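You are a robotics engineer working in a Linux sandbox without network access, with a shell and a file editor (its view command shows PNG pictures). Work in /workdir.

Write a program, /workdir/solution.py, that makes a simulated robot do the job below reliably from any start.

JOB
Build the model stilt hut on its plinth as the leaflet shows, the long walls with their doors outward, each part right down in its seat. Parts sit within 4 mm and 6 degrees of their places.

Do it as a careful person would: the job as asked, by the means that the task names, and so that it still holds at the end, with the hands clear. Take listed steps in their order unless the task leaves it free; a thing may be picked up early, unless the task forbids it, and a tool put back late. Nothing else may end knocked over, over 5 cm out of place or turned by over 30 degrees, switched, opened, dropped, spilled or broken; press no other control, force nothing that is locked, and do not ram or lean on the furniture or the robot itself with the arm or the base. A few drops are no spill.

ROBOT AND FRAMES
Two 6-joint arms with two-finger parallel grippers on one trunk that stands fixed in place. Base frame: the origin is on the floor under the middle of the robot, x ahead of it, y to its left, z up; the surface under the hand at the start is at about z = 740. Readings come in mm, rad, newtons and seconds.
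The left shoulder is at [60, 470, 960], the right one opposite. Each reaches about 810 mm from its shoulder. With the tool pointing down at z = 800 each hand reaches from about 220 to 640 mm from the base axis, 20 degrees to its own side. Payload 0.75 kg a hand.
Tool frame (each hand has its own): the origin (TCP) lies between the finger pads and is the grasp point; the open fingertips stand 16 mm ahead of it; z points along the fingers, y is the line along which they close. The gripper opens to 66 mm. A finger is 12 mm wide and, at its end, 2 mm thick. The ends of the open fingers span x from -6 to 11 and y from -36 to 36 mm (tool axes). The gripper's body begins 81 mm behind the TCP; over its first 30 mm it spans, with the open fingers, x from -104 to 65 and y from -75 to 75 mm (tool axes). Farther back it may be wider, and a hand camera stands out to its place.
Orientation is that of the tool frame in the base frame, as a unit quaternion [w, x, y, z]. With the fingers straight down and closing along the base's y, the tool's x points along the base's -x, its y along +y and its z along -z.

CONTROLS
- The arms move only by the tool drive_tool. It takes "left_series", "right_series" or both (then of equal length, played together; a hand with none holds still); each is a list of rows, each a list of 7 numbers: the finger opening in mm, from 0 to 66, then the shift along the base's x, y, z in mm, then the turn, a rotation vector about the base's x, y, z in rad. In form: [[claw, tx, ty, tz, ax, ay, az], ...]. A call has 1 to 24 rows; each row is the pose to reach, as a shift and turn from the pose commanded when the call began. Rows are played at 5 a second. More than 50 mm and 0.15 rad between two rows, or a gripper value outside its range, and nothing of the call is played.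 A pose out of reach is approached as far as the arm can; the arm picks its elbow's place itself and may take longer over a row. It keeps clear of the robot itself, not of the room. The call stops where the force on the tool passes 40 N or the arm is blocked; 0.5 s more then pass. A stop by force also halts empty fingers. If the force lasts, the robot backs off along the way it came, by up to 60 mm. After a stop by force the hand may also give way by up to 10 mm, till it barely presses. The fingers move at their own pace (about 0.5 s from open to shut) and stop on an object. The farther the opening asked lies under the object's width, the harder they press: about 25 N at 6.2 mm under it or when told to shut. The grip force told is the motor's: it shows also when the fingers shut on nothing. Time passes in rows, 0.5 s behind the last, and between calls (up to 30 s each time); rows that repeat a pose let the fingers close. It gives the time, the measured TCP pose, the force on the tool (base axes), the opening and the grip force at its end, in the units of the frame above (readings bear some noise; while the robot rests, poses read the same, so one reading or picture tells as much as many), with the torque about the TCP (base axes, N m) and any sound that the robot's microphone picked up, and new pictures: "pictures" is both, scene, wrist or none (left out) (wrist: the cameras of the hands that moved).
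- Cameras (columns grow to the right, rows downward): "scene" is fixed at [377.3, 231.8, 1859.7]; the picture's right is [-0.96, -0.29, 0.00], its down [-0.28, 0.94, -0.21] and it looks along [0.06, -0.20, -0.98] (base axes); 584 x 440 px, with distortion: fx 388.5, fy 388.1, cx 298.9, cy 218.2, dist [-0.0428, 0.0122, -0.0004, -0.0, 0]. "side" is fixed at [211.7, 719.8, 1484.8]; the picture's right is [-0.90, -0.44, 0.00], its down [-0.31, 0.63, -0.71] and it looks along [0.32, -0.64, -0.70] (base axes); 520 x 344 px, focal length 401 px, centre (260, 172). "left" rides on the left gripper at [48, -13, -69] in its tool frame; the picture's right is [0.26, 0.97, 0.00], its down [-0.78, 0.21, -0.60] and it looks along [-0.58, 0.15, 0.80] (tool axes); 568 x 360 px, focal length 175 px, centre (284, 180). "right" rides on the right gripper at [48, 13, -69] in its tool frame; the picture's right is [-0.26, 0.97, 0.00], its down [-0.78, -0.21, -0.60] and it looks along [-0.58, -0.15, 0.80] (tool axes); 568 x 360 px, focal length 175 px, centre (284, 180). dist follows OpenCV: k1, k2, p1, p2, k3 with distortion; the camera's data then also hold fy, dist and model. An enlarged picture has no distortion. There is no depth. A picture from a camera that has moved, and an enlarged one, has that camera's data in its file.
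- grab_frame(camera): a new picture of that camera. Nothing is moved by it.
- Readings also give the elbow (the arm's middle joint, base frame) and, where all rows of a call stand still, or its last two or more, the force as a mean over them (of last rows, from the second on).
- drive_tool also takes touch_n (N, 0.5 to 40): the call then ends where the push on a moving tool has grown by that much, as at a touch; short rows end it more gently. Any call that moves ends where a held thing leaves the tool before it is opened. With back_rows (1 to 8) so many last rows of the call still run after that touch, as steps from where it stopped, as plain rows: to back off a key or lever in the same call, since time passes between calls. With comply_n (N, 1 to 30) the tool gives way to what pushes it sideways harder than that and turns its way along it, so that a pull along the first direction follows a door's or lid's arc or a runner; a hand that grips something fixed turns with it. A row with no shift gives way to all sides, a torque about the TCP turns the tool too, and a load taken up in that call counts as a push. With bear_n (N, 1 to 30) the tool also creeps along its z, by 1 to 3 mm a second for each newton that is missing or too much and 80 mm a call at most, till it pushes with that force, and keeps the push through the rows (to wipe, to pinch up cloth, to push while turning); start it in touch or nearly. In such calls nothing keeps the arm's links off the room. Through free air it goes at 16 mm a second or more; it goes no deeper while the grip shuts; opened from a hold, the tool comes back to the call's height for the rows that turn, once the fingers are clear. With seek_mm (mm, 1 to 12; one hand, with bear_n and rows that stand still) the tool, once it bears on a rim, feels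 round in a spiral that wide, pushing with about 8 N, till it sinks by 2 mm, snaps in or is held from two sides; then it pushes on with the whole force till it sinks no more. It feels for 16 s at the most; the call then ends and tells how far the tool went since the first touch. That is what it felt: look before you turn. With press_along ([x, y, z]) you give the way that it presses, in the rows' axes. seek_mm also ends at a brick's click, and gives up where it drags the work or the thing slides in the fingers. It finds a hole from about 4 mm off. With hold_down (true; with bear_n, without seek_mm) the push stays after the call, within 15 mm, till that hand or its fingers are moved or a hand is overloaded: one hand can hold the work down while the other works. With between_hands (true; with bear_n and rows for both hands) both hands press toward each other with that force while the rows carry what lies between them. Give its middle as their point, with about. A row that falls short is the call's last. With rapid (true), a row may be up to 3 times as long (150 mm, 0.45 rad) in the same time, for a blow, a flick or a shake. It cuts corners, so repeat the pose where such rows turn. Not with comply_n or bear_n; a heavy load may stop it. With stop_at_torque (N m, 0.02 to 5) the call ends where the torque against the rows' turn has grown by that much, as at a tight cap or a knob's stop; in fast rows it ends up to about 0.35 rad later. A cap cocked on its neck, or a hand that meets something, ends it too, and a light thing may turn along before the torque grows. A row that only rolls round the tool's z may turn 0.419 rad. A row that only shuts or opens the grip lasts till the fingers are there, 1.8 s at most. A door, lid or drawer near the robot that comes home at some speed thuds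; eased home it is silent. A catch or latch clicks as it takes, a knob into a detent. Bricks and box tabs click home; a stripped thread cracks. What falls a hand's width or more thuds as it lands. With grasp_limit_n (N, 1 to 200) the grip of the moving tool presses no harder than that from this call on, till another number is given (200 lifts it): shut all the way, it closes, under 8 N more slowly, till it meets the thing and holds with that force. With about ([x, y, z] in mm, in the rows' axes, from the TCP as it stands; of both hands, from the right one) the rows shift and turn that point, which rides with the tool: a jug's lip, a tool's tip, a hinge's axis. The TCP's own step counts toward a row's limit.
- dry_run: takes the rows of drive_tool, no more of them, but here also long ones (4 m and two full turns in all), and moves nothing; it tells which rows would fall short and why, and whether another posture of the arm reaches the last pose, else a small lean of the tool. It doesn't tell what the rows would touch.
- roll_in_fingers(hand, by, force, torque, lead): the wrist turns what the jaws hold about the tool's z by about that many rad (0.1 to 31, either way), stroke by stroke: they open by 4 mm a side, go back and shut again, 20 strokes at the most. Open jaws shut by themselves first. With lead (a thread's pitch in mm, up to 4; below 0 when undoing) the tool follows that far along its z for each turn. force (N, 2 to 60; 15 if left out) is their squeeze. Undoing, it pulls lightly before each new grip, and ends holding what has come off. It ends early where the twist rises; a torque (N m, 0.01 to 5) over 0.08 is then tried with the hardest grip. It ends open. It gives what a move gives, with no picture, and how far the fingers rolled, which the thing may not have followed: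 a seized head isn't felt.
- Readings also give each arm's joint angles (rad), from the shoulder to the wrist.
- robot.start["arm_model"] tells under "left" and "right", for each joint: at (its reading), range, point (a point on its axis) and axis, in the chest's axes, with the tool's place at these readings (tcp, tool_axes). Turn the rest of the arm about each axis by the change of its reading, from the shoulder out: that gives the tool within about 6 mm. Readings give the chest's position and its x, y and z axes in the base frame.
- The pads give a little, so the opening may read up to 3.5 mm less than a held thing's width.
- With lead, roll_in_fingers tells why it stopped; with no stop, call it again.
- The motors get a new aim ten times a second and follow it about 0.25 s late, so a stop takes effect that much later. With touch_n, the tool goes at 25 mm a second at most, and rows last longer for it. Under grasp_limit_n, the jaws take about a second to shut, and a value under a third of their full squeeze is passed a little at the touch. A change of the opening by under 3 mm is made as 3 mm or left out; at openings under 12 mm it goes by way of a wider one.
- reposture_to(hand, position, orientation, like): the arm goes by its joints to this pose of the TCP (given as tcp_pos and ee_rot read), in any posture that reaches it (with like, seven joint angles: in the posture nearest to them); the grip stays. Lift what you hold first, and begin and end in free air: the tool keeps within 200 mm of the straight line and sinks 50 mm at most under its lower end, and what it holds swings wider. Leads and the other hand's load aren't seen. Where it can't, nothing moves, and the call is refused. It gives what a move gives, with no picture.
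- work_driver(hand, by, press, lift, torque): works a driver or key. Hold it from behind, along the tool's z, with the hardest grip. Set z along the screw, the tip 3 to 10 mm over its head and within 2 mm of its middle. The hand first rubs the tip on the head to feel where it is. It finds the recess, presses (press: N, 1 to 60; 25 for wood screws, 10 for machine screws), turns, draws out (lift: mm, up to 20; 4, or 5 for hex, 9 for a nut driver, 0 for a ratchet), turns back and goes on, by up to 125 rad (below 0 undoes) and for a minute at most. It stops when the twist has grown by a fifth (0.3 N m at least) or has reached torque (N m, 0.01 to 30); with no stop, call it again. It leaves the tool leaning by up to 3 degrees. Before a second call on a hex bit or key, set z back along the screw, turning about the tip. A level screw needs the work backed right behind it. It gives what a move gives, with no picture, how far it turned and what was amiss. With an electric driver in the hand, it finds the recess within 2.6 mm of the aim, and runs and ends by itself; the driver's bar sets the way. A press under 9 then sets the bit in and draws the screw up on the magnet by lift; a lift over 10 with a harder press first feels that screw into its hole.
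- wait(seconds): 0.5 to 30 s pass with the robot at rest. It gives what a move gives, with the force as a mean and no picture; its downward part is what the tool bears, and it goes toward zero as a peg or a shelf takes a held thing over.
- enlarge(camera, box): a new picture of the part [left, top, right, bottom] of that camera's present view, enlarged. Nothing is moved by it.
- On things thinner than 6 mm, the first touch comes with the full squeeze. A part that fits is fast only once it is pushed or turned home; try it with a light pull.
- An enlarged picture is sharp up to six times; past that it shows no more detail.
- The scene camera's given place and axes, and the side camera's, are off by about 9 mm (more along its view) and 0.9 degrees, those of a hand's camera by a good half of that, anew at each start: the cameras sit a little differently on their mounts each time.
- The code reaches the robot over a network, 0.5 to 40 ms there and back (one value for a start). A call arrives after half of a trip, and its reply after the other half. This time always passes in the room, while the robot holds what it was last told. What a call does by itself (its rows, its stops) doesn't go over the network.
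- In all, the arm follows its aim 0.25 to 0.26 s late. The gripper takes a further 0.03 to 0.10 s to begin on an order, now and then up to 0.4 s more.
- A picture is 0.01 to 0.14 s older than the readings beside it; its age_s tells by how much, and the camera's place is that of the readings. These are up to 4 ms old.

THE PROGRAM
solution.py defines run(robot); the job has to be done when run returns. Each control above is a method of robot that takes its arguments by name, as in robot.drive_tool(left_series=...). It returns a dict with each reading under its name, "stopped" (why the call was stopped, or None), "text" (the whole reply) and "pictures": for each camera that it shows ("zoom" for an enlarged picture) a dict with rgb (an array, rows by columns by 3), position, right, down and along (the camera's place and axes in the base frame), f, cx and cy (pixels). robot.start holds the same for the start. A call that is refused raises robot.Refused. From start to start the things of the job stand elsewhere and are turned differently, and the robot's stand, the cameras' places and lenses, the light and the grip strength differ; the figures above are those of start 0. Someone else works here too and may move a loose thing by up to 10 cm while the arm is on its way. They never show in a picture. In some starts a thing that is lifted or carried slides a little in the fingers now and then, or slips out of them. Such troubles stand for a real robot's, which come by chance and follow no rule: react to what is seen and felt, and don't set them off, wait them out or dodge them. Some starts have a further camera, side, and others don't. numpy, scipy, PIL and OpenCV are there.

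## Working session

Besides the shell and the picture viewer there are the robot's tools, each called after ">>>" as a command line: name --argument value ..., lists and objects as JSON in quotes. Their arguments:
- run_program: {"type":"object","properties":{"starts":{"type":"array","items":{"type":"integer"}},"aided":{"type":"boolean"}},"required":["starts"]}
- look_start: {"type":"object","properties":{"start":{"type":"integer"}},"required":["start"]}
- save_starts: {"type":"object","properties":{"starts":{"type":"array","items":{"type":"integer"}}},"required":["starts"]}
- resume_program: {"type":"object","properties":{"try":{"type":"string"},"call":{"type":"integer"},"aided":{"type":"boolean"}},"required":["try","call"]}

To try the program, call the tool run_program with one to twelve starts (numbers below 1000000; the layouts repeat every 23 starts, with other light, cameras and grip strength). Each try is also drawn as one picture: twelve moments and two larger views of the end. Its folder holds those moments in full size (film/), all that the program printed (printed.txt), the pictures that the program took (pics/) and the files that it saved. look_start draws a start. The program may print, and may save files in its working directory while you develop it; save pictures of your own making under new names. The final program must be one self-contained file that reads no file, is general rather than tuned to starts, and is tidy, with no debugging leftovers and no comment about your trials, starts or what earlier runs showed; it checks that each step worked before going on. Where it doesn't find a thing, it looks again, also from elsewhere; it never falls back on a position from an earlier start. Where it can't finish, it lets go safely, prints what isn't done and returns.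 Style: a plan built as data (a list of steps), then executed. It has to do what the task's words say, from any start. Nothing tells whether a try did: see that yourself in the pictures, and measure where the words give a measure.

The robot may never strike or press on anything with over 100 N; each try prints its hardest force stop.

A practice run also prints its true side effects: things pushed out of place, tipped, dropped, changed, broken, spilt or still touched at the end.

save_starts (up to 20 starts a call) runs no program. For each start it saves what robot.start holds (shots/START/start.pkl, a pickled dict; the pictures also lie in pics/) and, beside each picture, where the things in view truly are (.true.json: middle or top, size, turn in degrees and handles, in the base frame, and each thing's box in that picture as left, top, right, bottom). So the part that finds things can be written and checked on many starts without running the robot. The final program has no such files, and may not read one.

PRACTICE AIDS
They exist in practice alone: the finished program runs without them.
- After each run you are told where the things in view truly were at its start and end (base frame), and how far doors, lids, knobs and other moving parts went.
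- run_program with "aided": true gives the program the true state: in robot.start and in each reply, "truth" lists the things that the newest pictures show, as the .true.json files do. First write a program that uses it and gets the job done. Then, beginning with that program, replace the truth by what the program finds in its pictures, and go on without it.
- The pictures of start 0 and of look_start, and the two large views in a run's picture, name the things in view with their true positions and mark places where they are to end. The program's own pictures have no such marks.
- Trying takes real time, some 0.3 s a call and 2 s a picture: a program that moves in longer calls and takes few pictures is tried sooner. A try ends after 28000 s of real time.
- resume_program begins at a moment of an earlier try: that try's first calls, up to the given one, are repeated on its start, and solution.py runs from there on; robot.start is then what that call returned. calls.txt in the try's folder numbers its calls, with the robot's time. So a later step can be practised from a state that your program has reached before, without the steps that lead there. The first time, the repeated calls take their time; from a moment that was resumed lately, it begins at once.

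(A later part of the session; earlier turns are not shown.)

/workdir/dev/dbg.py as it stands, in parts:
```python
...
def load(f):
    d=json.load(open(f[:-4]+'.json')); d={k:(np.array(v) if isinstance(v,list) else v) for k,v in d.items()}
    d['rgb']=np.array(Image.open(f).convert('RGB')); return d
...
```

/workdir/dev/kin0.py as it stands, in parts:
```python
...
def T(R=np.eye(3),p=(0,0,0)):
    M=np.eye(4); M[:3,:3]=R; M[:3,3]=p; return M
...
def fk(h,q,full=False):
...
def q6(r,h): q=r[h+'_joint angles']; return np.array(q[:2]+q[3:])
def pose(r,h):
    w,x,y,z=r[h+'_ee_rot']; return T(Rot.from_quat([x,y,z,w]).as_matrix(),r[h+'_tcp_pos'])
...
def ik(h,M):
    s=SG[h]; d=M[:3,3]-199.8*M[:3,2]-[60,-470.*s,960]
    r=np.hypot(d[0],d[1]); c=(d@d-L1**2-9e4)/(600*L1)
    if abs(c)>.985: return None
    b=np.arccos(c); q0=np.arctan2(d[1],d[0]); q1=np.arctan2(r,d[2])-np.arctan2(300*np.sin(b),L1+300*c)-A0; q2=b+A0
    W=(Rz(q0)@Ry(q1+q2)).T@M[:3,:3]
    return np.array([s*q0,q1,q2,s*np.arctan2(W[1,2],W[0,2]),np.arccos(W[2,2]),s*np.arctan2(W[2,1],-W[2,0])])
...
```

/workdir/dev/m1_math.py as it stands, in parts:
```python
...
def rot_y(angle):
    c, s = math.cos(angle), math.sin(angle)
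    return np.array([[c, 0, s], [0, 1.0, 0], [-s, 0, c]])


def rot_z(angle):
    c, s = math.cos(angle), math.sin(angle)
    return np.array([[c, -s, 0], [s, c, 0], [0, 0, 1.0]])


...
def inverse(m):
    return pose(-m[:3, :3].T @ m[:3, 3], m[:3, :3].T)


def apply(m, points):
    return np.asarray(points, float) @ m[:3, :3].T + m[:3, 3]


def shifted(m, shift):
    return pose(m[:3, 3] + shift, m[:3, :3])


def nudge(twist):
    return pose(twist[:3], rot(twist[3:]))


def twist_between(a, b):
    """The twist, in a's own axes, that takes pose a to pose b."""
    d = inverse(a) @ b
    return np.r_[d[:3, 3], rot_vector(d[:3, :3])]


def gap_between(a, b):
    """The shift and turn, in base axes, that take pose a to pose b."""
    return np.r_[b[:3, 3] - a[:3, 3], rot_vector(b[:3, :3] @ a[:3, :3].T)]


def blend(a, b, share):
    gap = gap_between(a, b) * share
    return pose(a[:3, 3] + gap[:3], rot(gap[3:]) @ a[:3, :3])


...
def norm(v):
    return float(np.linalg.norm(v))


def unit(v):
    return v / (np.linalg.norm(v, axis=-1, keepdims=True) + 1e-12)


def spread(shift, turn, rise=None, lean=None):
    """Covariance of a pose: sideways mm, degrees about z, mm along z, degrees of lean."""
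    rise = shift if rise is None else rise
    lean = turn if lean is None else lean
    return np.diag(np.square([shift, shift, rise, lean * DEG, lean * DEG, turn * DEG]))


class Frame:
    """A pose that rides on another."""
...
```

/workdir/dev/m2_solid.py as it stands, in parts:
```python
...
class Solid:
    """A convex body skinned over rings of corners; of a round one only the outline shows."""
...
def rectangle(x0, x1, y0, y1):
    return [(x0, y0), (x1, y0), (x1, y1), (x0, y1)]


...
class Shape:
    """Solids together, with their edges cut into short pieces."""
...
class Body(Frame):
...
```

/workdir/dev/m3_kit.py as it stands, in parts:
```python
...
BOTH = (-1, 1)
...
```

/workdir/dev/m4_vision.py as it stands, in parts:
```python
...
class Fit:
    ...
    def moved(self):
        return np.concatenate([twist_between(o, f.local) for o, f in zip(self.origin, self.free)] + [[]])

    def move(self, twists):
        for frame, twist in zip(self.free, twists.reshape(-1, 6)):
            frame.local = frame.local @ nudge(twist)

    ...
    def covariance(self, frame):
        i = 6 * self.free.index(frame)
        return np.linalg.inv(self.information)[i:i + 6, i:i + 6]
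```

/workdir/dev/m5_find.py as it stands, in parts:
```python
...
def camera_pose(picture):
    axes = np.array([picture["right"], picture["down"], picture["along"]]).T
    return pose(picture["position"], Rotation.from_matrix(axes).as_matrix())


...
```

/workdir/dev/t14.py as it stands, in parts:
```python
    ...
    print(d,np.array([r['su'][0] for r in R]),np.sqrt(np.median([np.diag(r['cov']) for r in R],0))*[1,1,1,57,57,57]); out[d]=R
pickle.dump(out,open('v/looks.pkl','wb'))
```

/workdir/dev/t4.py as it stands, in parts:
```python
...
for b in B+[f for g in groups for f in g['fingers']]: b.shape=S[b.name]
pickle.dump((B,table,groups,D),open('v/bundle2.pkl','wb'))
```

```bash
cd /workdir; cat > dev/t15.py <<'EOF'
from dbg import *
import kin0
from scipy.optimize import minimize
np.set_printoptions(suppress=True,precision=2,linewidth=170)
D=pickle.load(open('v/looks.pkl','rb'))
B,table,groups,_=pickle.load(open('v/bundle2.pkl','rb'))
R=[]
for g in groups:
    if g.get('h') in('left','right') and 'free' in g:
        R.append(dict(h=g['h'],q=kin0.q6(g['r'],g['h']),cmd=g['cmd'],cam=g['free'][0].world,cov=spread(.7,.13),read=g['read'],su=(1,1)))
D['0']=R; print(len(R))
def grav(h,q):
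    M,J,pt=kin0.fk(h,q,True); ax=J[3:].T; tau=np.zeros(6)
    ms=[(1.4,(pt[1]+pt[2])/2,1),(1.0,(pt[2]+pt[3])/2,2),(.4,pt[3],3),(.9,pt[3]+90*M[:3,2],5),(.15,apply(M,[-60,0,-90]),5)]
    for m,p,last in ms:
        for j in range(last+1): tau[j]+=ax[j]@np.cross(p-pt[j],[0,0,-9.81e-3*m])
    return tau
def feats(r):
    h,q=r['h'],r['q']; M,J,pt=kin0.fk(h,q,True); C=r['read']; p=C[:3,3]; Rc=C[:3,:3]
    def tw(ax,o): return np.r_[Rc.T@np.cross(ax,p-o),Rc.T@ax]
    Jc=np.array([tw(a,o) for a,o in zip(J[3:].T,pt)]).T
    W=np.array([np.r_[Rc.T@e,0,0,0] for e in np.eye(3)]+[tw(e,np.array([500,0,740])) for e in np.eye(3)]).T
    S=np.array([tw(e,pt[0]) for e in np.eye(3)]).T
    dq=kin0.ik(h,r['cmd'])-q; tau=grav(h,q); qm=np.array([0,.6,1,0,1.2,0])
    F=dict(Wxy=W[:,:2],Wz=W[:,2:3],Wt=W[:,3:5],Wyaw=W[:,5:],off012=Jc[:,:3],off345=Jc[:,3:],mp=np.eye(6)[:,:3],mr=np.eye(6)[:,3:],
      sag12=(Jc*tau)[:,1:3],sag345=(Jc*tau)[:,3:],gear=Jc*(q-qm),sin=np.c_[Jc*np.sin(q),Jc*np.cos(q)],bl0=(Jc*np.sign(dq))[:,:1],bl12=(Jc*np.sign(dq))[:,1:3],bl345=(Jc*np.sign(dq))[:,3:],
      gs=(Jc*np.tanh(tau/.03))[:,3:],base=S[:,:2],basep=W[:,:3],
      ln=np.array([np.r_[Rc.T@unit(v),0,0,0] for v in(pt[2]-pt[1],pt[3]-pt[2])]).T)
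    return F,twist_between(C,r['cam']),Jc
s0=dict(Wxy=12,Wz=1,Wt=.002,Wyaw=.01,off012=.02,off345=.03,mp=4,mr=.01,sag12=.002,sag345=.02,gear=.01,sin=.005,bl0=.002,bl12=.002,bl345=.003,gs=.003,base=.003,basep=1,ln=1,nq012=.001,nq345=.002,nobs=1.)
K=list(s0); sets=[]
for d,R in D.items():
    R=[r for r in R if r['su'][0]>.55]; FF=[feats(r) for r in R]; y=np.concatenate([f[1] for f in FF]); G={}; X={}
    for k in K[:-3]:
        x=np.vstack([f[0][k] for f in FF]); m=np.repeat([r['h']=='left' for r in R],6)[:,None]
        X[k]=x if k[0]=='W' else np.c_[x*m,x*~m]; G[k]=X[k]@X[k].T
    from scipy.linalg import block_diag
    G['nq012']=block_diag(*[f[2][:,:3]@f[2][:,:3].T for f in FF]); G['nq345']=block_diag(*[f[2][:,3:]@f[2][:,3:].T for f in FF]); G['nobs']=block_diag(*[r['cov'] for r in R])
    sets.append((y,G,X))
def nll(x):
    v=0; g=np.zeros(len(K))
    for y,G,_ in sets:
        S=sum(G[k]*np.exp(2*a) for k,a in zip(K,x))+1e-9*np.eye(len(y)); Si=np.linalg.inv(S); a=Si@y; v+=.5*(y@a+np.linalg.slogdet(S)[1])
        Q=Si-np.outer(a,a); g+=[(Q*G[k]).sum()*np.exp(2*b) for k,b in zip(K,x)]
    return v,g
x0=np.log(list(s0.values())); x=minimize(nll,x0,jac=True,method='L-BFGS-B',bounds=[(a-5,a+3) for a in x0]).x
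print({k:float('%.2g'%np.exp(a)) for k,a in zip(K,x)})
for y,G,X in sets:
    S=sum(G[k]*np.exp(2*a) for k,a in zip(K,x))+1e-9*np.eye(len(y)); Si=np.linalg.inv(S); a=Si@y
    e=np.array([np.linalg.solve(Si[i:i+6,i:i+6],a[i:i+6]) for i in range(0,len(y),6)])
    print('loo',np.sqrt((e**2).mean(0))*[1,1,1,57,57,57],*[(k,X[k].T@a*np.exp(2*x[K.index(k)])*1000) for k in('sag12','sag345')])
    print('     ',*[(k,X[k].T@a*np.exp(2*x[K.index(k)])*1000) for k in('off012','off345')])
EOF
python3 dev/t15.py | sed 's/array//g'
```

```text
60
{'Wxy': 11.0, 'Wz': 0.0091, 'Wt': 1.3e-05, 'Wyaw': 0.0086, 'off012': 0.0082, 'off345': 0.027, 'mp': 5.0, 'mr': 0.0061, 'sag12': 1.3e-05, 'sag345': 0.00013, 'gear': 6.7e-05, 'sin': 0.0045, 'bl0': 1.3e-05, 'bl12': 1.3e-05, 'bl345': 2e-05, 'gs': 2e-05, 'base': 0.0089, 'basep': 1.3, 'ln': 1.9, 'nq012': 6.7e-06, 'nq345': 1.3e-05, 'nobs': 2.2}
loo [0.61 0.68 0.37 0.1  0.13 0.09] ('sag12', ([-0., -0., -0., -0.])) ('sag345', ([ 0., -0.,  0.,  0., -0., -0.]))
      ('off012', ([  5.83,  -3.8 ,  -0.85, -11.73,  -0.54,  -2.68])) ('off345', ([-26.31,  -9.16,  -6.69,  55.27, -11.52,  29.84]))
loo [0.78 0.95 0.81 0.22 0.14 0.09] ('sag12', ([0., 0., 0., 0.])) ('sag345', ([ 0., -0.,  0., -0.,  0.,  0.]))
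      ('off012', ([-0.58, -1.31,  1.77, -4.1 ,  1.97, -0.66])) ('off345', ([ -4.33,   9.3 , -46.16,  19.83,  16.02, -30.64]))
loo [1.03 0.79 0.6  0.2  0.2  0.11] ('sag12', ([-0.,  0.,  0., -0.])) ('sag345', ([-0.,  0., -0.,  0., -0.,  0.]))
      ('off012', ([ 3.8 , -0.25, -0.89,  7.77,  1.7 , -3.13])) ('off345', ([  4.01,  -7.02,  -9.13, -48.31,  33.45,  30.43]))
loo [0.75 0.67 0.55 0.14 0.13 0.08] ('sag12', ([ 0.,  0., -0.,  0.])) ('sag345', ([-0.,  0., -0.,  0.,  0., -0.]))
      ('off012', ([ 8.88,  0.48,  3.44, -9.57, -2.52, -4.72])) ('off345', ([-36.56,   5.03,  -4.89,  47.29,  26.21, -32.49]))
loo [1.09 0.8  0.42 0.11 0.24 0.12] ('sag12', ([-0., -0., -0., -0.])) ('sag345', ([-0., -0., -0., -0.,  0., -0.]))
      ('off012', ([  3.51,  -5.69,  -5.1 , -10.11,  -3.82,  -2.1 ])) ('off345', ([-18.4 ,   6.45,  21.24,  39.42,   0.4 ,  20.74]))
loo [0.93 1.68 1.11 0.4  0.13 0.15] ('sag12', ([-0., -0.,  0., -0.])) ('sag345', ([-0.,  0., -0., -0.,  0.,  0.]))
      ('off012', ([-6.32, -4.88, -2.92,  2.44, -0.73, -3.81])) ('off345', ([ 24.92,  25.78, -33.  , -10.13,  30.36, -33.65]))
loo [2.08 1.55 1.31 0.42 0.47 0.78] ('sag12', ([ 0.,  0.,  0., -0.])) ('sag345', ([-0., -0.,  0.,  0.,  0.,  0.]))
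      ('off012', ([ 6.89, 26.47,  9.14, -0.41, -4.28,  4.41])) ('off345', ([-34.08, -25.07, -12.35,  -5.88,  17.19, -40.18]))
```

```bash
cd /workdir; cat >> dev/t15.py <<'EOF'
R=D['0']
for r,ee in zip(R,e):
    if norm(ee[3:])>.012 or norm(ee[:3])>3: print(r['h'],r['q'],ee*[1,1,1,57,57,57])
print(np.median(abs(e),0)*[1,1,1,57,57,57]*1.48)
EOF
python3 dev/t15.py | tail -n +16
```

```text
      ('off012', array([ 6.89, 26.47,  9.14, -0.41, -4.28,  4.41])) ('off345', array([-34.08, -25.07, -12.35,  -5.88,  17.19, -40.18]))
left [0.69 0.07 2.1  0.02 0.81 0.  ] [ 0.15 -1.01 -0.38 -0.43 -0.5   0.54]
left [0.63 0.32 1.73 0.01 0.93 0.03] [ 1.42 -0.43  0.09 -0.49 -0.45  0.71]
left [ 0.51  0.39  1.62  0.04  0.99 -1.5 ] [ 0.3  -0.69 -0.32 -0.04  0.13  0.68]
left [0.45 0.41 1.76 0.02 0.82 0.01] [ 2.34 -2.15  1.   -0.66 -0.41  1.26]
left [ 0.37  0.43  1.69  0.03  0.88 -1.47] [ 0.59 -1.32 -0.48  0.24 -0.03  1.06]
left [ 0.48  0.48  1.62 -0.02  0.87  1.47] [ 2.37 -0.66  1.9  -0.61 -0.7   0.44]
left [0.54 0.7  1.13 0.02 1.17 0.01] [ 2.27 -0.8   0.16 -0.53 -0.22  1.03]
left [ 0.58  0.87  0.78 -0.02  1.33  1.46] [ 1.92  0.23  1.64 -0.55 -0.28  0.4 ]
left [ 0.78 -0.14  2.34  0.02  0.77  0.01] [-1.14 -1.32 -0.83 -0.42 -0.54  0.34]
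left [ 0.69 -0.28  2.56  0.05  0.37 -2.89] [ 2.15  2.2   1.09 -0.26  0.36 -0.23]
left [-0.09  0.16  1.92  0.02  1.07 -0.09] [-4.8   3.45 -1.37  1.27  0.63 -1.82]
left [-0.09  0.16  1.92  0.02  1.07 -0.1 ] [-4.83  3.45 -1.39  1.26  0.62 -1.82]
left [-0.09  0.16  1.92  0.02  1.07 -0.1 ] [-4.81  3.45 -1.38  1.26  0.62 -1.82]
left [-0.09  0.16  1.92  0.02  1.07 -0.1 ] [-4.84  3.45 -1.4   1.26  0.62 -1.82]
right [0.7  0.28 1.96 0.02 0.73 0.01] [ 0.01 -0.25  1.19  0.19  0.45 -0.6 ]
right [0.62 0.52 1.55 0.02 0.91 0.  ] [-0.08 -0.48  0.82  0.05  0.44 -0.66]
right [ 0.48  0.79  1.12  0.02  1.1  -0.  ] [ 0.34  0.58  0.13  0.32  0.48 -0.7 ]
right [0.18 0.4  1.79 0.01 0.8  0.01] [ 1.98 -1.41  0.55  0.17  0.39 -0.91]
right [-0.07  0.16  2.14  0.02  0.68  0.01] [ 3.33 -1.65 -0.78  0.25  0.1  -1.12]
right [-0.03  0.22  2.04 -0.03  0.71  1.48] [-6.41 -1.41 -1.37  0.24  1.84  0.38]
right [-0.16  0.18  2.08  0.03  0.72 -1.49] [ 1.42  0.81  1.64  0.16  0.64 -0.55]
right [-0.09  0.09  2.35 -0.09  0.21  2.89] [-0.06 -0.61  2.47 -0.11 -0.55 -0.47]
right [-0.13  0.4   1.75 -0.01  1.03 -2.65] [-2.21  0.45  0.94 -0.34  0.64  0.05]
right [-0.09  0.18  1.91  0.02  1.07 -0.1 ] [-3.08  2.71 -3.08 -0.4  -0.78  1.66]
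right [-0.09  0.17  1.91  0.02  1.07 -0.1 ] [-3.1   2.72 -3.08 -0.4  -0.79  1.65]
right [-0.09  0.17  1.91  0.02  1.07 -0.1 ] [-3.1   2.71 -3.08 -0.4  -0.79  1.65]
right [-0.09  0.17  1.91  0.02  1.07 -0.1 ] [-3.1   2.71 -3.08 -0.4  -0.79  1.65]
[1.68 1.19 1.37 0.26 0.47 0.55]
```

```bash
cd /workdir; sed -i "s/if g.get('h') in('left','right') and 'free' in g:/if g.get('h') in('left','right') and 'free' in g and 'fing' not in g['name']:/" dev/t15.py; python3 dev/t15.py | sed 's/array//g' | grep -v off0 ; python3 dev/t15.py | grep Wxy
```

```text
52
loo [0.6  0.62 0.35 0.11 0.12 0.08] ('sag12', ([-0.  , -0.  , -0.09, -0.02])) ('sag345', ([ 0.02, -0.02,  0.  ,  0.05, -0.06, -0.01]))
loo [0.72 0.88 0.83 0.21 0.13 0.09] ('sag12', ([ 0.02, -0.  ,  0.05,  0.  ])) ('sag345', ([ 0.01, -0.01,  0.  ,  0.01, -0.02, -0.  ]))
loo [0.97 0.61 0.5  0.16 0.17 0.1 ] ('sag12', ([-0.02,  0.  , -0.07, -0.02])) ('sag345', ([-0.02,  0.01, -0.  ,  0.06, -0.05,  0.01]))
loo [0.73 0.6  0.48 0.12 0.12 0.08] ('sag12', ([ 0.01,  0.  , -0.05,  0.01])) ('sag345', ([-0.01,  0.01, -0.  ,  0.01,  0.  , -0.  ]))
loo [1.21 0.73 0.42 0.1  0.26 0.09] ('sag12', ([-0.06, -0.01, -0.05, -0.01])) ('sag345', ([-0.02,  0.05,  0.  ,  0.  , -0.  , -0.  ]))
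loo [0.93 1.76 1.12 0.42 0.14 0.15] ('sag12', ([-0.02, -0.  , -0.02,  0.  ])) ('sag345', ([-0.04,  0.03, -0.  , -0.06,  0.07,  0.01]))
loo [0.96 0.44 0.43 0.1  0.26 0.17] ('sag12', ([ 0.08, -0.  ,  0.05,  0.01])) ('sag345', ([-0.01,  0.02, -0.  , -0.  ,  0.  , -0.  ]))
right [-0.03  0.22  2.04 -0.03  0.71  1.48] [-5.87  1.35 -0.98  0.23  1.57  1.08]
[0.4  0.37 0.34 0.07 0.08 0.08]
{'Wxy': 11.0, 'Wz': 0.021, 'Wt': 8.7e-05, 'Wyaw': 0.008, 'off012': 0.0073, 'off345': 0.028, 'mp': 5.1, 'mr': 0.0065, 'sag12': 9.4e-05, 'sag345': 0.00027, 'gear': 6.7e-05, 'sin': 3.4e-05, 'bl0': 1.3e-05, 'bl12': 2e-05, 'bl345': 2e-05, 'gs': 2e-05, 'base': 0.0043, 'basep': 1.2, 'ln': 0.45, 'nq012': 6.7e-06, 'nq345': 0.00038, 'nobs': 0.88}
```

```bash
cd /workdir
cat > dev/m6_arm.py <<'EOF'
from m5_find import *
# ---------------------------------------------------------------- one arm

UPPER_ARM, FOREARM, HAND_LENGTH = np.array([60.0, 0, 300]), 300.0, 199.8
LOWEST = np.array([-3.05, -1.815, 0.46, -3.05, -1.83, -3.05])
HIGHEST = np.array([3.05, 1.22, 3.1, 3.05, 2.2, 3.05])
WIDEST = 66.0
FRICTION = np.array([0.012, 0.017, 0.0105, 0.025, 0.008, 0.025])
STIFFNESS = np.array([80.0, 80, 80, 10, 10, 10])


def finger_shape(side):
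    mirrored = lambda outline, z: [(x, side * y, z) for x, y in outline]
    tip = mirrored(rectangle(-2.6, 7.3, 0.2, 1.75), 16)
    root = [(-16.1, 3.8), (15.9, 2.0), (15.5, 19.2), (-13.3, 19.2)]
    behind = [mirrored(rectangle(-18, 18, 0, 22), -22), mirrored(rectangle(-26, 26, 0, 42), -81)]
    return Shape([Solid([tip, mirrored(root, -24)], "black", round_=True), Solid(behind, "black", drawn=False)])


class Kinematics:
    """Joint angles to tool poses and back, in the frame of the shoulder."""

    def __init__(self, side):
        self.sign = -side

    def links(self, q):
        s = self.sign
        upper = rot_z(s * q[0]) @ rot_y(q[1])
        fore = upper @ rot_y(q[2])
        wrist = fore @ rot_z(s * q[3])
        tool = wrist @ rot_y(q[4]) @ rot_z(s * q[5])
        elbow = upper @ UPPER_ARM
        centre = elbow + FOREARM * fore[:, 2]
        axes = np.array([s * UP, upper[:, 1], upper[:, 1], s * fore[:, 2], wrist[:, 1], s * tool[:, 2]])
        return pose(centre + HAND_LENGTH * tool[:, 2], tool), axes, np.array([0 * UP, 0 * UP, elbow, centre, centre, centre])

    def forward(self, q):
        return self.links(q)[0]

    def jacobian(self, q):
        tool, axes, pivots = self.links(q)
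        return np.vstack([np.cross(axes, tool[:3, 3] - pivots).T, axes.T])

    def backward(self, tools):
        """Joint angles for tool poses (... x 4 x 4); out of reach, the elbow's lies under its range."""
        centre = tools[..., :3, 3] - HAND_LENGTH * tools[..., :3, 2]
        upper, crook = norm(UPPER_ARM), math.atan2(UPPER_ARM[0], UPPER_ARM[2])
        cosine = (np.square(centre).sum(-1) - upper ** 2 - FOREARM ** 2) / (2 * upper * FOREARM)
        bend = np.arccos(np.clip(cosine, -1, 1))
        swing = np.arctan2(centre[..., 1], centre[..., 0])
        lift = (np.arctan2(np.hypot(centre[..., 0], centre[..., 1]), centre[..., 2])
                - np.arctan2(FOREARM * np.sin(bend), upper + FOREARM * np.cos(bend)) - crook)
        c, s, pitch = np.cos(swing), np.sin(swing), lift + bend + crook
        fore = np.stack([np.stack([c * np.cos(pitch), s * np.cos(pitch), -np.sin(pitch)], -1), np.stack([-s, c, 0 * c], -1),
                         np.stack([c * np.sin(pitch), s * np.sin(pitch), np.cos(pitch)], -1)], -2)
        w = fore @ tools[..., :3, :3]
        return np.stack([self.sign * swing, lift, bend + crook, self.sign * np.arctan2(w[..., 1, 2], w[..., 0, 2]),
                         np.arccos(np.clip(w[..., 2, 2], -1, 1)), self.sign * np.arctan2(w[..., 2, 1], -w[..., 2, 0])], -1)


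class Calibration:
    """The true joint zeros, shoulder pose and camera mount, fitted to where the hand camera saw itself."""

    SPREAD = np.r_[[0.008] * 3, [0.03] * 3, 14, 14, 1.5, 0.005, 0.005, 0.009, [5.0] * 3, [0.007] * 3]

    def __init__(self, kinematics, shoulder, mount):
        self.kinematics, self.given_shoulder, self.given_mount = kinematics, shoulder, mount
        self.sightings, self.covariance = [], np.diag(self.SPREAD ** 2)
        self.adopt(np.zeros(18))

    def adopt(self, errors):
        self.errors, self.zero = errors, errors[:6]
        self.shoulder, self.mount = self.given_shoulder @ nudge(errors[6:12]), self.given_mount @ nudge(errors[12:])

    def tool(self, q):
        return self.shoulder @ self.kinematics.forward(q + self.zero)

    def joints(self, tools):
        return self.kinematics.backward(inverse(self.shoulder) @ tools) - self.zero

    def camera(self, q):
        """The camera's pose and how its twist depends on the errors; for q None, its pose on the tool."""
        if q is None:
            return self.mount, np.eye(18)[12:]
        tool, axes, pivots = self.kinematics.links(q + self.zero)
        camera = tool @ self.mount
        turning = lambda axes, pivots: np.c_[np.cross(axes, camera[:3, 3] - pivots) @ camera[:3, :3], axes @ camera[:3, :3]]
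        slope = np.vstack([turning(axes, pivots), np.c_[camera[:3, :3], np.zeros((3, 3))], turning(np.eye(3), 0), np.eye(6)])
        return self.shoulder @ camera, slope.T

    def doubt(self, q):
        slope = self.camera(q)[1]
        return slope @ self.covariance @ slope.T

    def learn(self, q, seen, covariance):
        self.sightings = self.sightings[:8] + self.sightings[8:][-40:] + [(q, seen, np.linalg.inv(covariance))]
        for rounds in range(3):
            information = np.diag(self.SPREAD ** -2.0)
            pull = -information @ self.errors
            for q, seen, weight in self.sightings:
                camera, slope = self.camera(q)
                miss = twist_between(camera, seen)
                weight = weight / (1 + miss @ weight @ miss / 20 * (rounds > 0))
                information, pull = information + slope.T @ weight @ slope, pull + slope.T @ weight @ miss
            self.covariance = np.linalg.inv(information)
            self.adopt(self.errors + self.covariance @ pull)


class Slack:
    """How far each joint's command has to lead it, either way, before it moves: a middle and a half width."""

    def __init__(self):
        self.state = np.c_[np.zeros(6), FRICTION]
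        self.covariance = np.array([np.diag([0.01 ** 2, 0.007 ** 2])] * 6)

    def lead(self, ways):
        return self.state[:, 0] + ways * self.state[:, 1]

    def learn(self, ways, lag, moved, travel):
        """Takes in by how much the joints lagged behind their commands at the end of a move."""
        for j in range(6):
            self.covariance[j] += np.diag([0.0002 ** 2 + (0.01 * travel) ** 2, 0.0001 ** 2 + (0.002 * travel) ** 2])
            row = np.array([1.0, ways[j]])
            miss = lag[j] - row @ self.state[j]
            if ways[j] and (moved[j] * ways[j] > 0.0007 or miss * ways[j] > 0):
                gain = self.covariance[j] @ row / (row @ self.covariance[j] @ row + 0.0005 ** 2)
                self.state[j] += gain * miss
                if moved[j] * ways[j] > 0.0007:
                    self.covariance[j] -= np.outer(gain, row @ self.covariance[j])


class Arm:
    def __init__(self, robot, name):
        self.robot, self.name, self.side = robot, name, 1 if name == "left" else -1
        self.kinematics, self.slack = Kinematics(self.side), Slack()
        self.shoulder = pose((60, 470 * self.side, 960))
        self.command, self.opening = self.read_pose(robot.start), WIDEST
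        mount = inverse(self.command) @ camera_pose(robot.start["pictures"][name])
        self.truth = Calibration(self.kinematics, self.shoulder, mount)
        self.hand = Frame(np.eye(4))
        self.camera = Frame(mount, self.hand)
        self.fingers = [Body("finger", finger_shape(s), np.eye(4), self.hand) for s in BOTH]
        self.read(robot.start)

    def read_pose(self, reply):
        w, x, y, z = reply[self.name + "_ee_rot"]
        return pose(reply[self.name + "_tcp_pos"], Rotation.from_quat([x, y, z, w]).as_matrix())

    def read(self, reply):
        """Takes the joint angles from a reply, refined by the finer reading of the tool's place."""
        q = np.delete(reply[self.name + "_joint angles"], 2)
        miss = gap_between(self.shoulder @ self.kinematics.forward(q), self.read_pose(reply))
        weight = 1 / np.array([0.06] * 3 + [0.0007] * 3)
        slope = self.kinematics.jacobian(q) * weight[:, None]
        self.q = q + np.linalg.solve(slope.T @ slope + np.eye(6) / 0.0004 ** 2, slope.T @ (miss * weight))
        self.width, self.reply = reply[self.name + "_grip_width"], reply
        self.update()

    def update(self):
        self.hand.local, self.camera.local = self.truth.tool(self.q), self.truth.mount
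        for side, finger in zip(BOTH, self.fingers):
            finger.local = pose((0, side * self.width / 2, 0))

    def send(self, commands, **options):
        """Plays joint commands as rows, with more rows between those that lie too far apart."""
        tools, last = [], self.kinematics.backward(inverse(self.shoulder) @ self.command)
        for q in commands:
            gap = gap_between(self.kinematics.forward(last), self.kinematics.forward(q))
            count = math.ceil(max(norm(gap[:3]) / 44, norm(gap[3:]) / 0.13, 0.1))
            tools += [self.shoulder @ self.kinematics.forward(step) for step in np.linspace(last, q, count + 1)[1:]]
            last = q
        while tools:
            batch, tools = tools[:24], tools[24:]
            rows = [[float(self.opening), *map(float, gap_between(self.command, tool))] for tool in batch]
            reply = self.robot.drive_tool(**{self.name + "_series": rows}, **options)
            self.read(reply)
            self.command = batch[-1]
            if reply["stopped"]:
                self.command = self.read_pose(reply)
                return reply["stopped"]
        return None

    def follow(self, path, learn=True, hold=1, relax=True):
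        """Moves through joint angles, each joint's command leading it by its slack, and comes to rest unstrained."""
        start, at, ways, commands = self.q, self.q, np.zeros(6), []
        for q in path:
            ways = np.where(abs(q - at) > 0.0004, np.sign(q - at), ways)
            if not commands:
                commands.append(at + self.slack.lead(0.85 * ways))
            commands.append(q + self.slack.lead(ways))
            at = np.where(abs(q - at) > 0.0004, q, at)
        stopped = self.send(commands + [commands[-1]] * hold + [path[-1] + self.slack.lead(0)] * relax)
        if learn and not stopped:
            self.slack.learn(ways, commands[-1] - self.q, self.q - start if len(path) < 9 else ways, norm((self.q - start)[:5]))
        self.last = (ways, commands[-1])
        return stopped
EOF
cat > solution.py <<'EOF'
import sys; sys.path.insert(0,'/workdir/dev')
from m6_arm import *
import pickle, kin0
def run(robot):
    np.set_printoptions(suppress=True,precision=2,linewidth=170)
    a=Arm(robot,'left'); log=[]; rng=np.random.default_rng(0)
    def line(M,step):
        A=a.hand.world; n=max(1,math.ceil(norm(gap_between(A,M)[:3])/step))
        return [a.truth.joints(blend(A,M,i/n)) for i in range(1,n+1)]
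    for P in (kin0.tool([430,300,960],-20,0),kin0.tool([540,30,1000],0,40),kin0.tool([470,-10,1000],-90,35,180)):
        q=a.truth.joints(P); print(q); a.follow(list(np.linspace(a.q,q,20)[1:]))
        print('arrive',gap_between(P,a.hand.world)*[1,1,1,57,57,57])
        for hold,relax in((1,1),(2,1),(0,0)):
            E=[]
            for i in range(10):
                M=shifted(P,rng.normal(size=3)*rng.choice([1,3,8])); q0=a.q; path=line(M,5); a.follow(path,hold=hold,relax=relax); q1=a.q; r1=a.reply
                E.append(norm(gap_between(M,a.hand.world)[:3]))
                if i%5==4: a.read(robot.wait(seconds=3))
                log.append(dict(hold=hold,relax=relax,q0=q0,goal=path[-1],q=q1,q2=a.q,ways=a.last[0],cmd=a.last[1],st=a.slack.state.copy(),C=a.command,F=np.r_[r1['left_contact_force'],r1['left_torque']]))
            print(hold,relax,np.array(E),(a.slack.state.T*1000).round().tolist())
    pickle.dump(log,open('log.pkl','wb'))
EOF
```

```text
(no output)
```

>>> run_program --starts '[3,5]'

```text
start 3: the program ran to its end; ended at 223 s after 111 calls; force stops 0; side effects: none; picture: runs/009_start3/film.png
truly, at the start (base frame, mm): hut plinth middle [469.0, -38.0, 755.0], turned -88.0 degrees; dark stilt middle [329.0, 251.0, 782.0], turned -88.0 degrees; dark stilt middle [330.0, 205.0, 782.0], turned -88.0 degrees; dark stilt middle [331.0, 159.0, 782.0], turned -88.0 degrees; dark stilt middle [332.0, 113.0, 782.0], turned -88.0 degrees; dark beam middle [469.0, 227.0, 754.0], turned 90.0 degrees; deck board middle [630.0, 312.0, 747.0], turned 18.0 degrees; long wall middle [295.0, -250.0, 768.0], turned -68.0 degrees; white end wall middle [514.0, -228.0, 764.0], turned -112.0 degrees; roof half middle [287.0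, -75.0, 762.0], turned -20.0 degrees; white railing middle [419.0, -314.0, 756.0], turned -66.0 degrees; dark beam middle [272.0, 209.0, 754.0], turned -174.0 degrees; deck board middle [420.0, 367.0, 747.0], turned 84.0 degrees; long wall middle [397.0, -230.0, 768.0], turned -16.0 degrees; white end wall middle [582.0, -276.0, 764.0], turned -105.0 degrees; roof half middle [438.0, -412.0, 762.0], turned -51.0 degrees
truly, at the end (base frame, mm): hut plinth middle [469.0, -38.0, 755.0], turned -88.0 degrees; dark stilt middle [329.0, 251.0, 782.0], turned -88.0 degrees; dark stilt middle [330.0, 205.0, 782.0], turned -88.0 degrees; dark stilt middle [331.0, 159.0, 782.0], turned -88.0 degrees; dark stilt middle [332.0, 113.0, 782.0], turned -88.0 degrees; dark beam middle [469.0, 227.0, 754.0], turned 90.0 degrees; deck board middle [630.0, 312.0, 747.0], turned 18.0 degrees; long wall middle [295.0, -250.0, 768.0], turned -68.0 degrees; white end wall middle [514.0, -228.0, 764.0], turned -112.0 degrees; roof half middle [287.0, -75.0, 762.0], turned -20.0 degrees; white railing middle [419.0, -314.0, 756.0], turned -66.0 degrees; dark beam middle [272.0, 209.0, 754.0], turned -174.0 degrees; deck board middle [420.0, 367.0, 747.0], turned 84.0 degrees; long wall middle [397.0, -230.0, 768.0], turned -16.0 degrees; white end wall middle [582.0, -276.0, 764.0], turned -105.0 degrees; roof half middle [438.0, -412.0, 762.0], turned -51.0 degrees
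[ 0.43  0.2   1.65 -0.    1.29  0.08]
arrive [-1.36  2.46  0.66 -0.69  0.8  -0.08]
1 1 [4.78 1.93 1.89 1.76 0.85 1.08 1.98 2.19 2.38 1.92] [[9.0, 0.0, -2.0, -15.0, -11.0, 10.0], [2.0, 14.0, 8.0, 19.0, 5.0, 11.0]]
2 1 [2.19 0.3  0.8  2.06 1.26 0.14 2.   1.04 1.12 2.16] [[9.0, -1.0, 1.0, -18.0, -13.0, 15.0], [2.0, 12.0, 5.0, 10.0, 4.0, 6.0]]
0 0 [0.97 2.18 2.4  1.96 1.51 1.18 1.95 1.1  0.75 1.51] [[9.0, -1.0, -0.0, -20.0, -11.0, 16.0], [1.0, 13.0, 7.0, 4.0, 4.0, 3.0]]
[ 0.9   0.86  0.57 -0.55  1.28  0.94]
arrive [-1.79 -5.02 -3.74  0.15 -0.66 -0.8 ]
1 1 [3.91 4.07 8.74 2.05 3.12 1.71 0.99 4.56 2.56 7.14] [[1.0, 14.0, -33.0, -7.0, 16.0, 3.0], [2.0, 21.0, 3.0, 4.0, 4.0, 2.0]]
2 1 [7.25 3.01 1.73 2.72 0.33 5.09 9.84 2.24 2.38 4.18] [[2.0, 3.0, -44.0, -7.0, 27.0, 3.0], [1.0, 19.0, -3.0, 1.0, 1.0, 0.0]]
0 0 [ 4.47 11.49  3.53  1.03  3.69  1.76  0.69  1.48  3.4   5.98] [[2.0, 5.0, -41.0, -5.0, 10.0, -2.0], [2.0, 22.0, 15.0, 3.0, 11.0, 5.0]]
[0.73 0.76 0.72 0.47 1.26 2.25]
arrive [ 3.14 -1.78  0.68  1.32 -0.99  0.41]
1 1 [3.55 0.87 1.56 3.85 2.61 2.08 3.7  7.45 1.14 3.01] [[-5.0, -16.0, 15.0, 29.0, -20.0, -24.0], [2.0, 20.0, 2.0, 3.0, 6.0, 3.0]]
2 1 [2.88 1.12 5.35 4.92 2.6  0.66 0.97 4.49 1.66 1.97] [[-7.0, -15.0, 23.0, 32.0, -24.0, -28.0], [2.0, 17.0, -3.0, 3.0, -1.0, 5.0]]
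0 0 [0.92 0.53 8.56 2.59 2.19 1.51 4.13 8.48 3.63 4.3 ] [[-6.0, -24.0, 20.0, 30.0, -18.0, -25.0], [2.0, 19.0, 6.0, 4.0, 3.0, 2.0]]

start 5: the program ran to its end; ended at 229 s after 111 calls; force stops 0; side effects: none; picture: runs/009_start5/film.png
truly, at the start (base frame, mm): hut plinth middle [531.0, 44.0, 755.0], turned -93.0 degrees; dark stilt middle [347.0, 324.0, 782.0], turned -96.0 degrees; dark stilt middle [342.0, 278.0, 782.0], turned -96.0 degrees; dark stilt middle [338.0, 233.0, 782.0], turned -96.0 degrees; dark stilt middle [333.0, 187.0, 782.0], turned -96.0 degrees; dark beam middle [522.0, 235.0, 754.0], turned -51.0 degrees; deck board middle [623.0, 494.0, 747.0], turned 69.0 degrees; long wall middle [344.0, -233.0, 768.0], turned -95.0 degrees; white end wall middle [507.0, -139.0, 764.0], turned -71.0 degrees; roof half middle [338.0, -74.0, 762.0], turned 102.0 degrees; white railing middle [643.0, -389.0, 756.0], turned -43.0 degrees; dark beam middle [355.0, 42.0, 754.0], turned -45.0 degrees; deck board middle [489.0, 436.0, 747.0], turned -94.0 degrees; long wall middle [451.0, -160.0, 768.0], turned -84.0 degrees; white end wall middle [400.0, -224.0, 764.0], turned 84.0 degrees; roof half middle [677.0, -249.0, 762.0], turned -86.0 degrees
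truly, at the end (base frame, mm): hut plinth middle [531.0, 44.0, 755.0], turned -93.0 degrees; dark stilt middle [347.0, 324.0, 782.0], turned -96.0 degrees; dark stilt middle [342.0, 278.0, 782.0], turned -96.0 degrees; dark stilt middle [338.0, 233.0, 782.0], turned -96.0 degrees; dark stilt middle [333.0, 187.0, 782.0], turned -96.0 degrees; dark beam middle [522.0, 235.0, 754.0], turned -51.0 degrees; deck board middle [623.0, 494.0, 747.0], turned 69.0 degrees; long wall middle [344.0, -233.0, 768.0], turned -95.0 degrees; white end wall middle [507.0, -139.0, 764.0], turned -71.0 degrees; roof half middle [338.0, -74.0, 762.0], turned 102.0 degrees; white railing middle [643.0, -389.0, 756.0], turned -43.0 degrees; dark beam middle [355.0, 42.0, 754.0], turned -45.0 degrees; deck board middle [489.0, 436.0, 747.0], turned -94.0 degrees; long wall middle [451.0, -160.0, 768.0], turned -84.0 degrees; white end wall middle [400.0, -224.0, 764.0], turned 84.0 degrees; roof half middle [677.0, -249.0, 762.0], turned -86.0 degrees
[ 0.43  0.2   1.65 -0.    1.29  0.08]
arrive [-0.35  1.44  1.06 -0.49  0.5  -0.12]
1 1 [5.45 1.22 3.42 1.34 1.55 0.93 2.58 2.24 1.95 2.24] [[5.0, -3.0, 6.0, -14.0, -6.0, 12.0], [3.0, 13.0, 9.0, 22.0, 7.0, 11.0]]
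2 1 [1.71 2.49 2.35 2.31 2.37 2.89 0.64 1.03 2.8  1.71] [[4.0, -4.0, 2.0, -13.0, -5.0, 7.0], [3.0, 11.0, 8.0, 11.0, 6.0, 4.0]]
0 0 [2.25 2.46 2.02 0.7  0.68 2.18 2.02 0.99 1.36 0.68] [[5.0, -2.0, 0.0, -10.0, -5.0, 6.0], [3.0, 11.0, 9.0, 5.0, 5.0, 4.0]]
[ 0.9   0.86  0.57 -0.55  1.28  0.94]
arrive [-1.75 -4.81 -3.88  0.44 -0.77 -0.65]
1 1 [ 1.55  2.7  12.27  1.72  4.65  3.09  2.92  5.53  8.46  1.85] [[-2.0, -28.0, 1.0, -0.0, 5.0, 3.0], [3.0, 16.0, -6.0, 0.0, -7.0, -5.0]]
2 1 [3.31 1.22 2.01 1.27 8.8  2.68 2.69 7.51 2.08 3.9 ] [[-1.0, -22.0, 0.0, -0.0, 2.0, 4.0], [2.0, 20.0, -11.0, -1.0, -11.0, -10.0]]
0 0 [ 5.56 17.38  1.02  2.15  9.18  4.25  2.17  8.11  3.87  1.61] [[1.0, -21.0, 9.0, -4.0, 2.0, 11.0], [2.0, 21.0, -5.0, 1.0, -3.0, -0.0]]
[0.73 0.76 0.72 0.47 1.26 2.25]
arrive [0.05 0.67 4.58 1.83 0.16 0.86]
1 1 [3.26 9.31 2.08 2.79 2.93 2.44 1.89 3.58 2.03 3.77] [[-8.0, -43.0, 62.0, 34.0, -44.0, -37.0], [3.0, 15.0, -1.0, 1.0, -3.0, 1.0]]
2 1 [1.11 2.69 3.73 4.96 4.66 4.61 3.02 8.58 4.83 1.52] [[-6.0, -48.0, 67.0, 32.0, -47.0, -36.0], [3.0, 15.0, -1.0, 2.0, -4.0, -2.0]]
0 0 [2.07 1.91 4.26 1.09 1.82 1.35 2.59 1.8  0.98 2.37] [[-6.0, -43.0, 60.0, 32.0, -45.0, -36.0], [3.0, 18.0, 10.0, 0.0, 4.0, 3.0]]
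```

```bash
cd /workdir; cat > dev/t16.py <<'EOF'
from m6_arm import *
import pickle
np.set_printoptions(suppress=True,precision=0,linewidth=200)
L=pickle.load(open('runs/009_start3/log.pkl','rb')); K=Kinematics(1); S=pose((60,470,960))
for l in L[0:12]+L[20:26]+L[30:42]+L[50:56]:
    J=K.jacobian(l['q']); J[:3]/=1000; tau=J.T@l['F']; c=K.backward(inverse(S)@l['C'])
    f=lambda v:' '.join('%4d'%round(x) for x in v)
    print(l['hold'],'want',f((l['goal']-l['q0'])*1000),'| got',f((l['q']-l['q0'])*1000),'| lag',f((l['cmd']-l['q'])*1000),'| C-q',f((c-l['q'])*1000),'| tau',f(-tau*100),'| creep',f((l['q2']-l['q'])*1000) if abs(l['q2']-l['q']).max()>0 else '')
EOF
python3 dev/t16.py
```

```text
1 want   13    3   -4  -17   -7   19 | got   18    9   -7   -7   -7   24 | lag   13   12   -8  -36  -17   30 | C-q    4   -4    2  -11   -7    9 | tau  -67  -66   46  -19   91    2 | creep 
1 want   -6   -9    5  -11    1   -6 | got  -13   -8    4   -2   11  -10 | lag    7  -15   10  -45   -7   -2 | C-q   13   -2    1  -17  -17   16 | tau  -13   -7  107    3   54    3 | creep 
1 want    7    7   -2   -9  -15    5 | got    9   10   -7   -6  -14   10 | lag   12    9   -3  -44  -18   25 | C-q    8   -4    6  -16  -13    8 | tau  -26  -75   12    2   67    2 | creep 
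1 want   38   20  -26   -3    7   35 | got   42   20  -22   -6    7   42 | lag    9   11   -9  -39   -7   20 | C-q    4   -2   -1  -11  -12    4 | tau   17  -27  -22   21    9    5 | creep 
1 want  -42  -30   35    3   -9  -45 | got  -47  -28   32   13   -9  -51 | lag    8  -17   11    7  -18   -2 | C-q   12   -4    3  -22  -13   13 | tau    9   47  258   -6  134   -1 | creep    0    0    1   -1    0    0
1 want   -6    0   -1   -9    1   -5 | got   -7   -1   -2   -9    0  -11 | lag    8   -2   -5  -40   -5    2 | C-q   11   -2    3  -17  -11   16 | tau   11   17  147   17   96    1 | creep 
1 want    9    6   -8    0    6   13 | got   12    2   -6    2    9   11 | lag   11   14   -8  -19   -9   29 | C-q    8    1    0  -19  -15   15 | tau   -2  -37  -40   10  -30    2 | creep 
1 want    2    6    6   -2  -13    7 | got    2    4   13   -9  -17   15 | lag   12   15    4  -33  -15   20 | C-q    9    1   -5  -10  -10    6 | tau   -4 -136 -221    9  -66    5 | creep 
1 want   -5   -9   28    7  -20  -13 | got   -5  -13   27   16  -18  -21 | lag    7  -12    7   -1  -18    6 | C-q    9    2    0  -23  -13   19 | tau   15  -11   90   -8   55   -5 | creep 
1 want   -3    4  -31   -9   29    5 | got   -3    5  -28  -16   26   14 | lag    7   13  -10  -31   -5   18 | C-q    9    0   -3  -11   -9    6 | tau  -20 -111 -161    0  -36    2 | creep    0    0   -2    2    3   -5
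2 want    5    5   -7    5    0    1 | got    6    7  -10   12    0    4 | lag   10   11   -6   -3  -11   18 | C-q    8   -2    1  -22  -11    7 | tau   28  -76  -30    1   24   -5 | creep 
2 want    7   34  -91   -7   58    6 | got   11   35  -92  -16   60   10 | lag    7   12   -7  -27   -7   15 | C-q    5   -1    0   -9  -13    5 | tau  -31  -63 -136   -5  -41   -1 | creep 
0 want    0  -12   -3    5   13    4 | got    1   -9   -5    9   16    4 | lag    9  -16   -2  -11  -12   20 | C-q    9  -16   -2  -11  -12   20 | tau   22 -192  -78   20   67    1 | creep 
0 want   13   63  -63   -4   -3   13 | got   12   64  -62  -12   -4   14 | lag   12    9   -4  -21  -17   19 | C-q   12    9   -4  -21  -17   19 | tau   -2  -36 -275  -14 -195   -4 | creep 
0 want  -10  -59   44    9   14  -12 | got  -12  -62   44   21   12  -16 | lag    9  -12    7  -17   -8   12 | C-q    9  -12    7  -17   -8   12 | tau    5  -31  332   11  278   -2 | creep 
0 want    9   -1   37  -12  -31   11 | got   12   -3   36  -25  -33   18 | lag    9  -11    8  -17  -14   15 | C-q    9  -11    8  -17  -14   15 | tau    6   -9  282   -5  179   -1 | creep 
0 want   -8   -2   -6   12   13  -11 | got   -9   -1   -4   19   12  -14 | lag    9  -13   -5  -17   -7   11 | C-q    9  -13   -5  -17   -7   11 | tau   22 -215 -102   22   58    1 | creep   -1   -1   -2    2    2    0
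0 want  -22  -28   48   -9  -22  -22 | got  -21  -29   50   -6  -20  -27 | lag    7  -11    6  -24  -16   15 | C-q    7  -11    6  -24  -16   15 | tau   -7   19  329  -14  195   -2 | creep 
1 want   -6   -1  -18   11   25   -5 | got   -7   -1   -7   11   17   -2 | lag    0  -14  -37   -5   23    4 | C-q    1   -1  -30   -8   19    6 | tau   89 -275 -247  -21 -140    2 | creep 
1 want   -2   21  -51    4   22  -15 | got   -1   17  -55    1   28  -13 | lag   -1   17  -29   -2   17    2 | C-q    0    4  -21   -6   10    6 | tau  -41  133  158   28  122    2 | creep 
1 want   -1  -16   42    0  -21    7 | got   -2   -9   54    0  -29   15 | lag    0  -18  -26   -7   14    3 | C-q    1   -5  -34   -7   21   -1 | tau -225  135  345  -12  370   -6 | creep 
1 want   -2   -3  -22    2   12  -13 | got   -3   -1  -20    4   12  -14 | lag    1  -20  -32   -5   21    0 | C-q    2   -3  -30   -9   17    3 | tau -110    3  116  -12  153   -4 | creep 
1 want  -16   14  -53   10   20  -33 | got  -16   10  -53   10   23  -38 | lag    0   20  -31   -5   19    5 | C-q    0    3  -29   -8   15    8 | tau  -39   88  145    6  136   -5 | creep    0    0    1   -1    0    0
1 want   21  -23   78  -16  -34   52 | got   19  -20   74  -16  -35   49 | lag    4  -20  -23  -11   13   11 | C-q    3   -2  -25   -7   17    9 | tau  -73    4   96    6  133    5 | creep 
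1 want   14  -64  131  -16  -49   51 | got   15  -58  124  -17  -46   50 | lag    3  -25  -16  -10   10   11 | C-q    2   -6  -19   -6   14    9 | tau -182   92  302   10  311    1 | creep 
1 want   -5   12  -49   10   28  -26 | got   -2    9  -56    8   32  -28 | lag   -3   16  -17   -2   14    8 | C-q   -2   -3  -13   -5   10   11 | tau  114 -198 -325  -28 -275    2 | creep 
1 want  -18   84 -147   19   50  -51 | got  -22   78 -132   20   44  -47 | lag    1   22  -33   -3   21    4 | C-q    3    2  -31   -7   18    6 | tau   71 -211 -251  -40 -202   -4 | creep 
1 want   12   78 -157    4   70  -34 | got   13   65 -152    4   70  -30 | lag    3   35  -36   -3   20    0 | C-q    1   15  -34   -7   16    2 | tau  155  -91 -210    6 -287   -2 | creep    0    3   -7    0    4   -2
2 want  -12  -95  209   -9  -96   43 | got  -13  -84  210   -9 -102   44 | lag    1  -18  -32  -11   19    4 | C-q    3    2  -34   -7   22    1 | tau  -86   91  216   15  230    2 | creep 
2 want    9   -5    3   -5    1   11 | got    8   -6   13   -5   -1   14 | lag    5  -17  -41  -11   26    1 | C-q    4    5  -43   -7   23   -1 | tau  -33   29  112   -3  131   -4 | creep 
0 want   27  152 -323    2  161  -59 | got   28   71 -153   -2   91   -7 | lag    2  103 -212   -1   97  -50 | C-q    2   61 -128   -4   61  -28 | tau  175 -128 -227   -2 -287   -6 | creep 
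0 want  -15  -97  210  -12 -110   43 | got  -17  -32   55   -2  -43   -2 | lag    2  -11  -38  -14   18    3 | C-q    2  -11  -38  -14   18    3 | tau -264   21  275  -48  432    2 | creep 
0 want   -1  -51  129   -7  -59   36 | got   -1  -46  114  -12  -58   33 | lag    2   -9  -39   -8   24    1 | C-q    2   -9  -39   -8   24    1 | tau  -42 -203  -65  -29   64    1 | creep 
0 want   -1  -51   94    0  -30   21 | got    0  -49   90    0  -30   17 | lag    1  -11  -36   -8   24    5 | C-q    1  -11  -36   -8   24    5 | tau -214   41  369   -3  445   -3 | creep 
0 want    5   40  -68    2   28   -8 | got    2   76 -132    2   62  -24 | lag    5   35  -71   -5   36  -11 | C-q    5   35  -71   -5   36  -11 | tau  207 -114 -301   19 -362    3 | creep    0    2   -4    0    1    0
0 want    1  -34   41    5  -15    2 | got    3  -47   63    3  -22   10 | lag    4  -21  -19   -4   10    6 | C-q    4  -21  -19   -4   10    6 | tau  -86  -64  116   -1  209    6 | creep 
```

```bash
cd /workdir; cat > solution.py <<'EOF'
import sys; sys.path.insert(0,'/workdir/dev')
from m6_arm import *
import pickle, kin0
def run(robot):
    np.set_printoptions(suppress=True,precision=2,linewidth=170)
    a=Arm(robot,'left'); log=[]
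    for P in (kin0.tool([430,300,960],-20,0),kin0.tool([530,40,1000],0,40),kin0.tool([470,-10,1000],-90,35,180)):
        x,y,z,w=Rotation.from_matrix(P[:3,:3]).as_quat(); q=a.truth.joints(P)
        r=robot.reposture_to(hand='left',position=list(P[:3,3]),orientation=[w,x,y,z],like=list(np.insert(q,2,0))); a.read(r); a.command=P
        if not log: print(r['text'][:300])
        log.append((q,q,a.q,0))
        for d in [10,20,30,40,43,46,49,52,45,38,31,24,17,10,0,-10,-13,-16,-19,-22,-60,-30,0]:
            c=q+d*.001*np.array([1,-1,1,1,1,1]); a.send([c]); log.append((q,c,a.q,0))
            if d in(52,-22):
                for s in(.5,3): a.read(robot.wait(seconds=s)); log.append((q,c,a.q,s))
    pickle.dump(log,open('log.pkl','wb'))
EOF
cat > dev/t17.py <<'EOF'
import pickle,sys,numpy as np
f=lambda v:' '.join('%5.1f'%x for x in v)
Ls=[pickle.load(open(d+'/log.pkl','rb')) for d in sys.argv[1:]]
n=len(Ls[0])//3
for L in Ls:
  for i in range(n): print('%3d %3s'%(round((L[i][1]-L[i][0])[0]*1000),L[i][3] or ''),' | '.join(f((L[i+k*n][1]-L[i+k*n][2])*1000) for k in range(3)))
EOF
```

```text
(no output)
```

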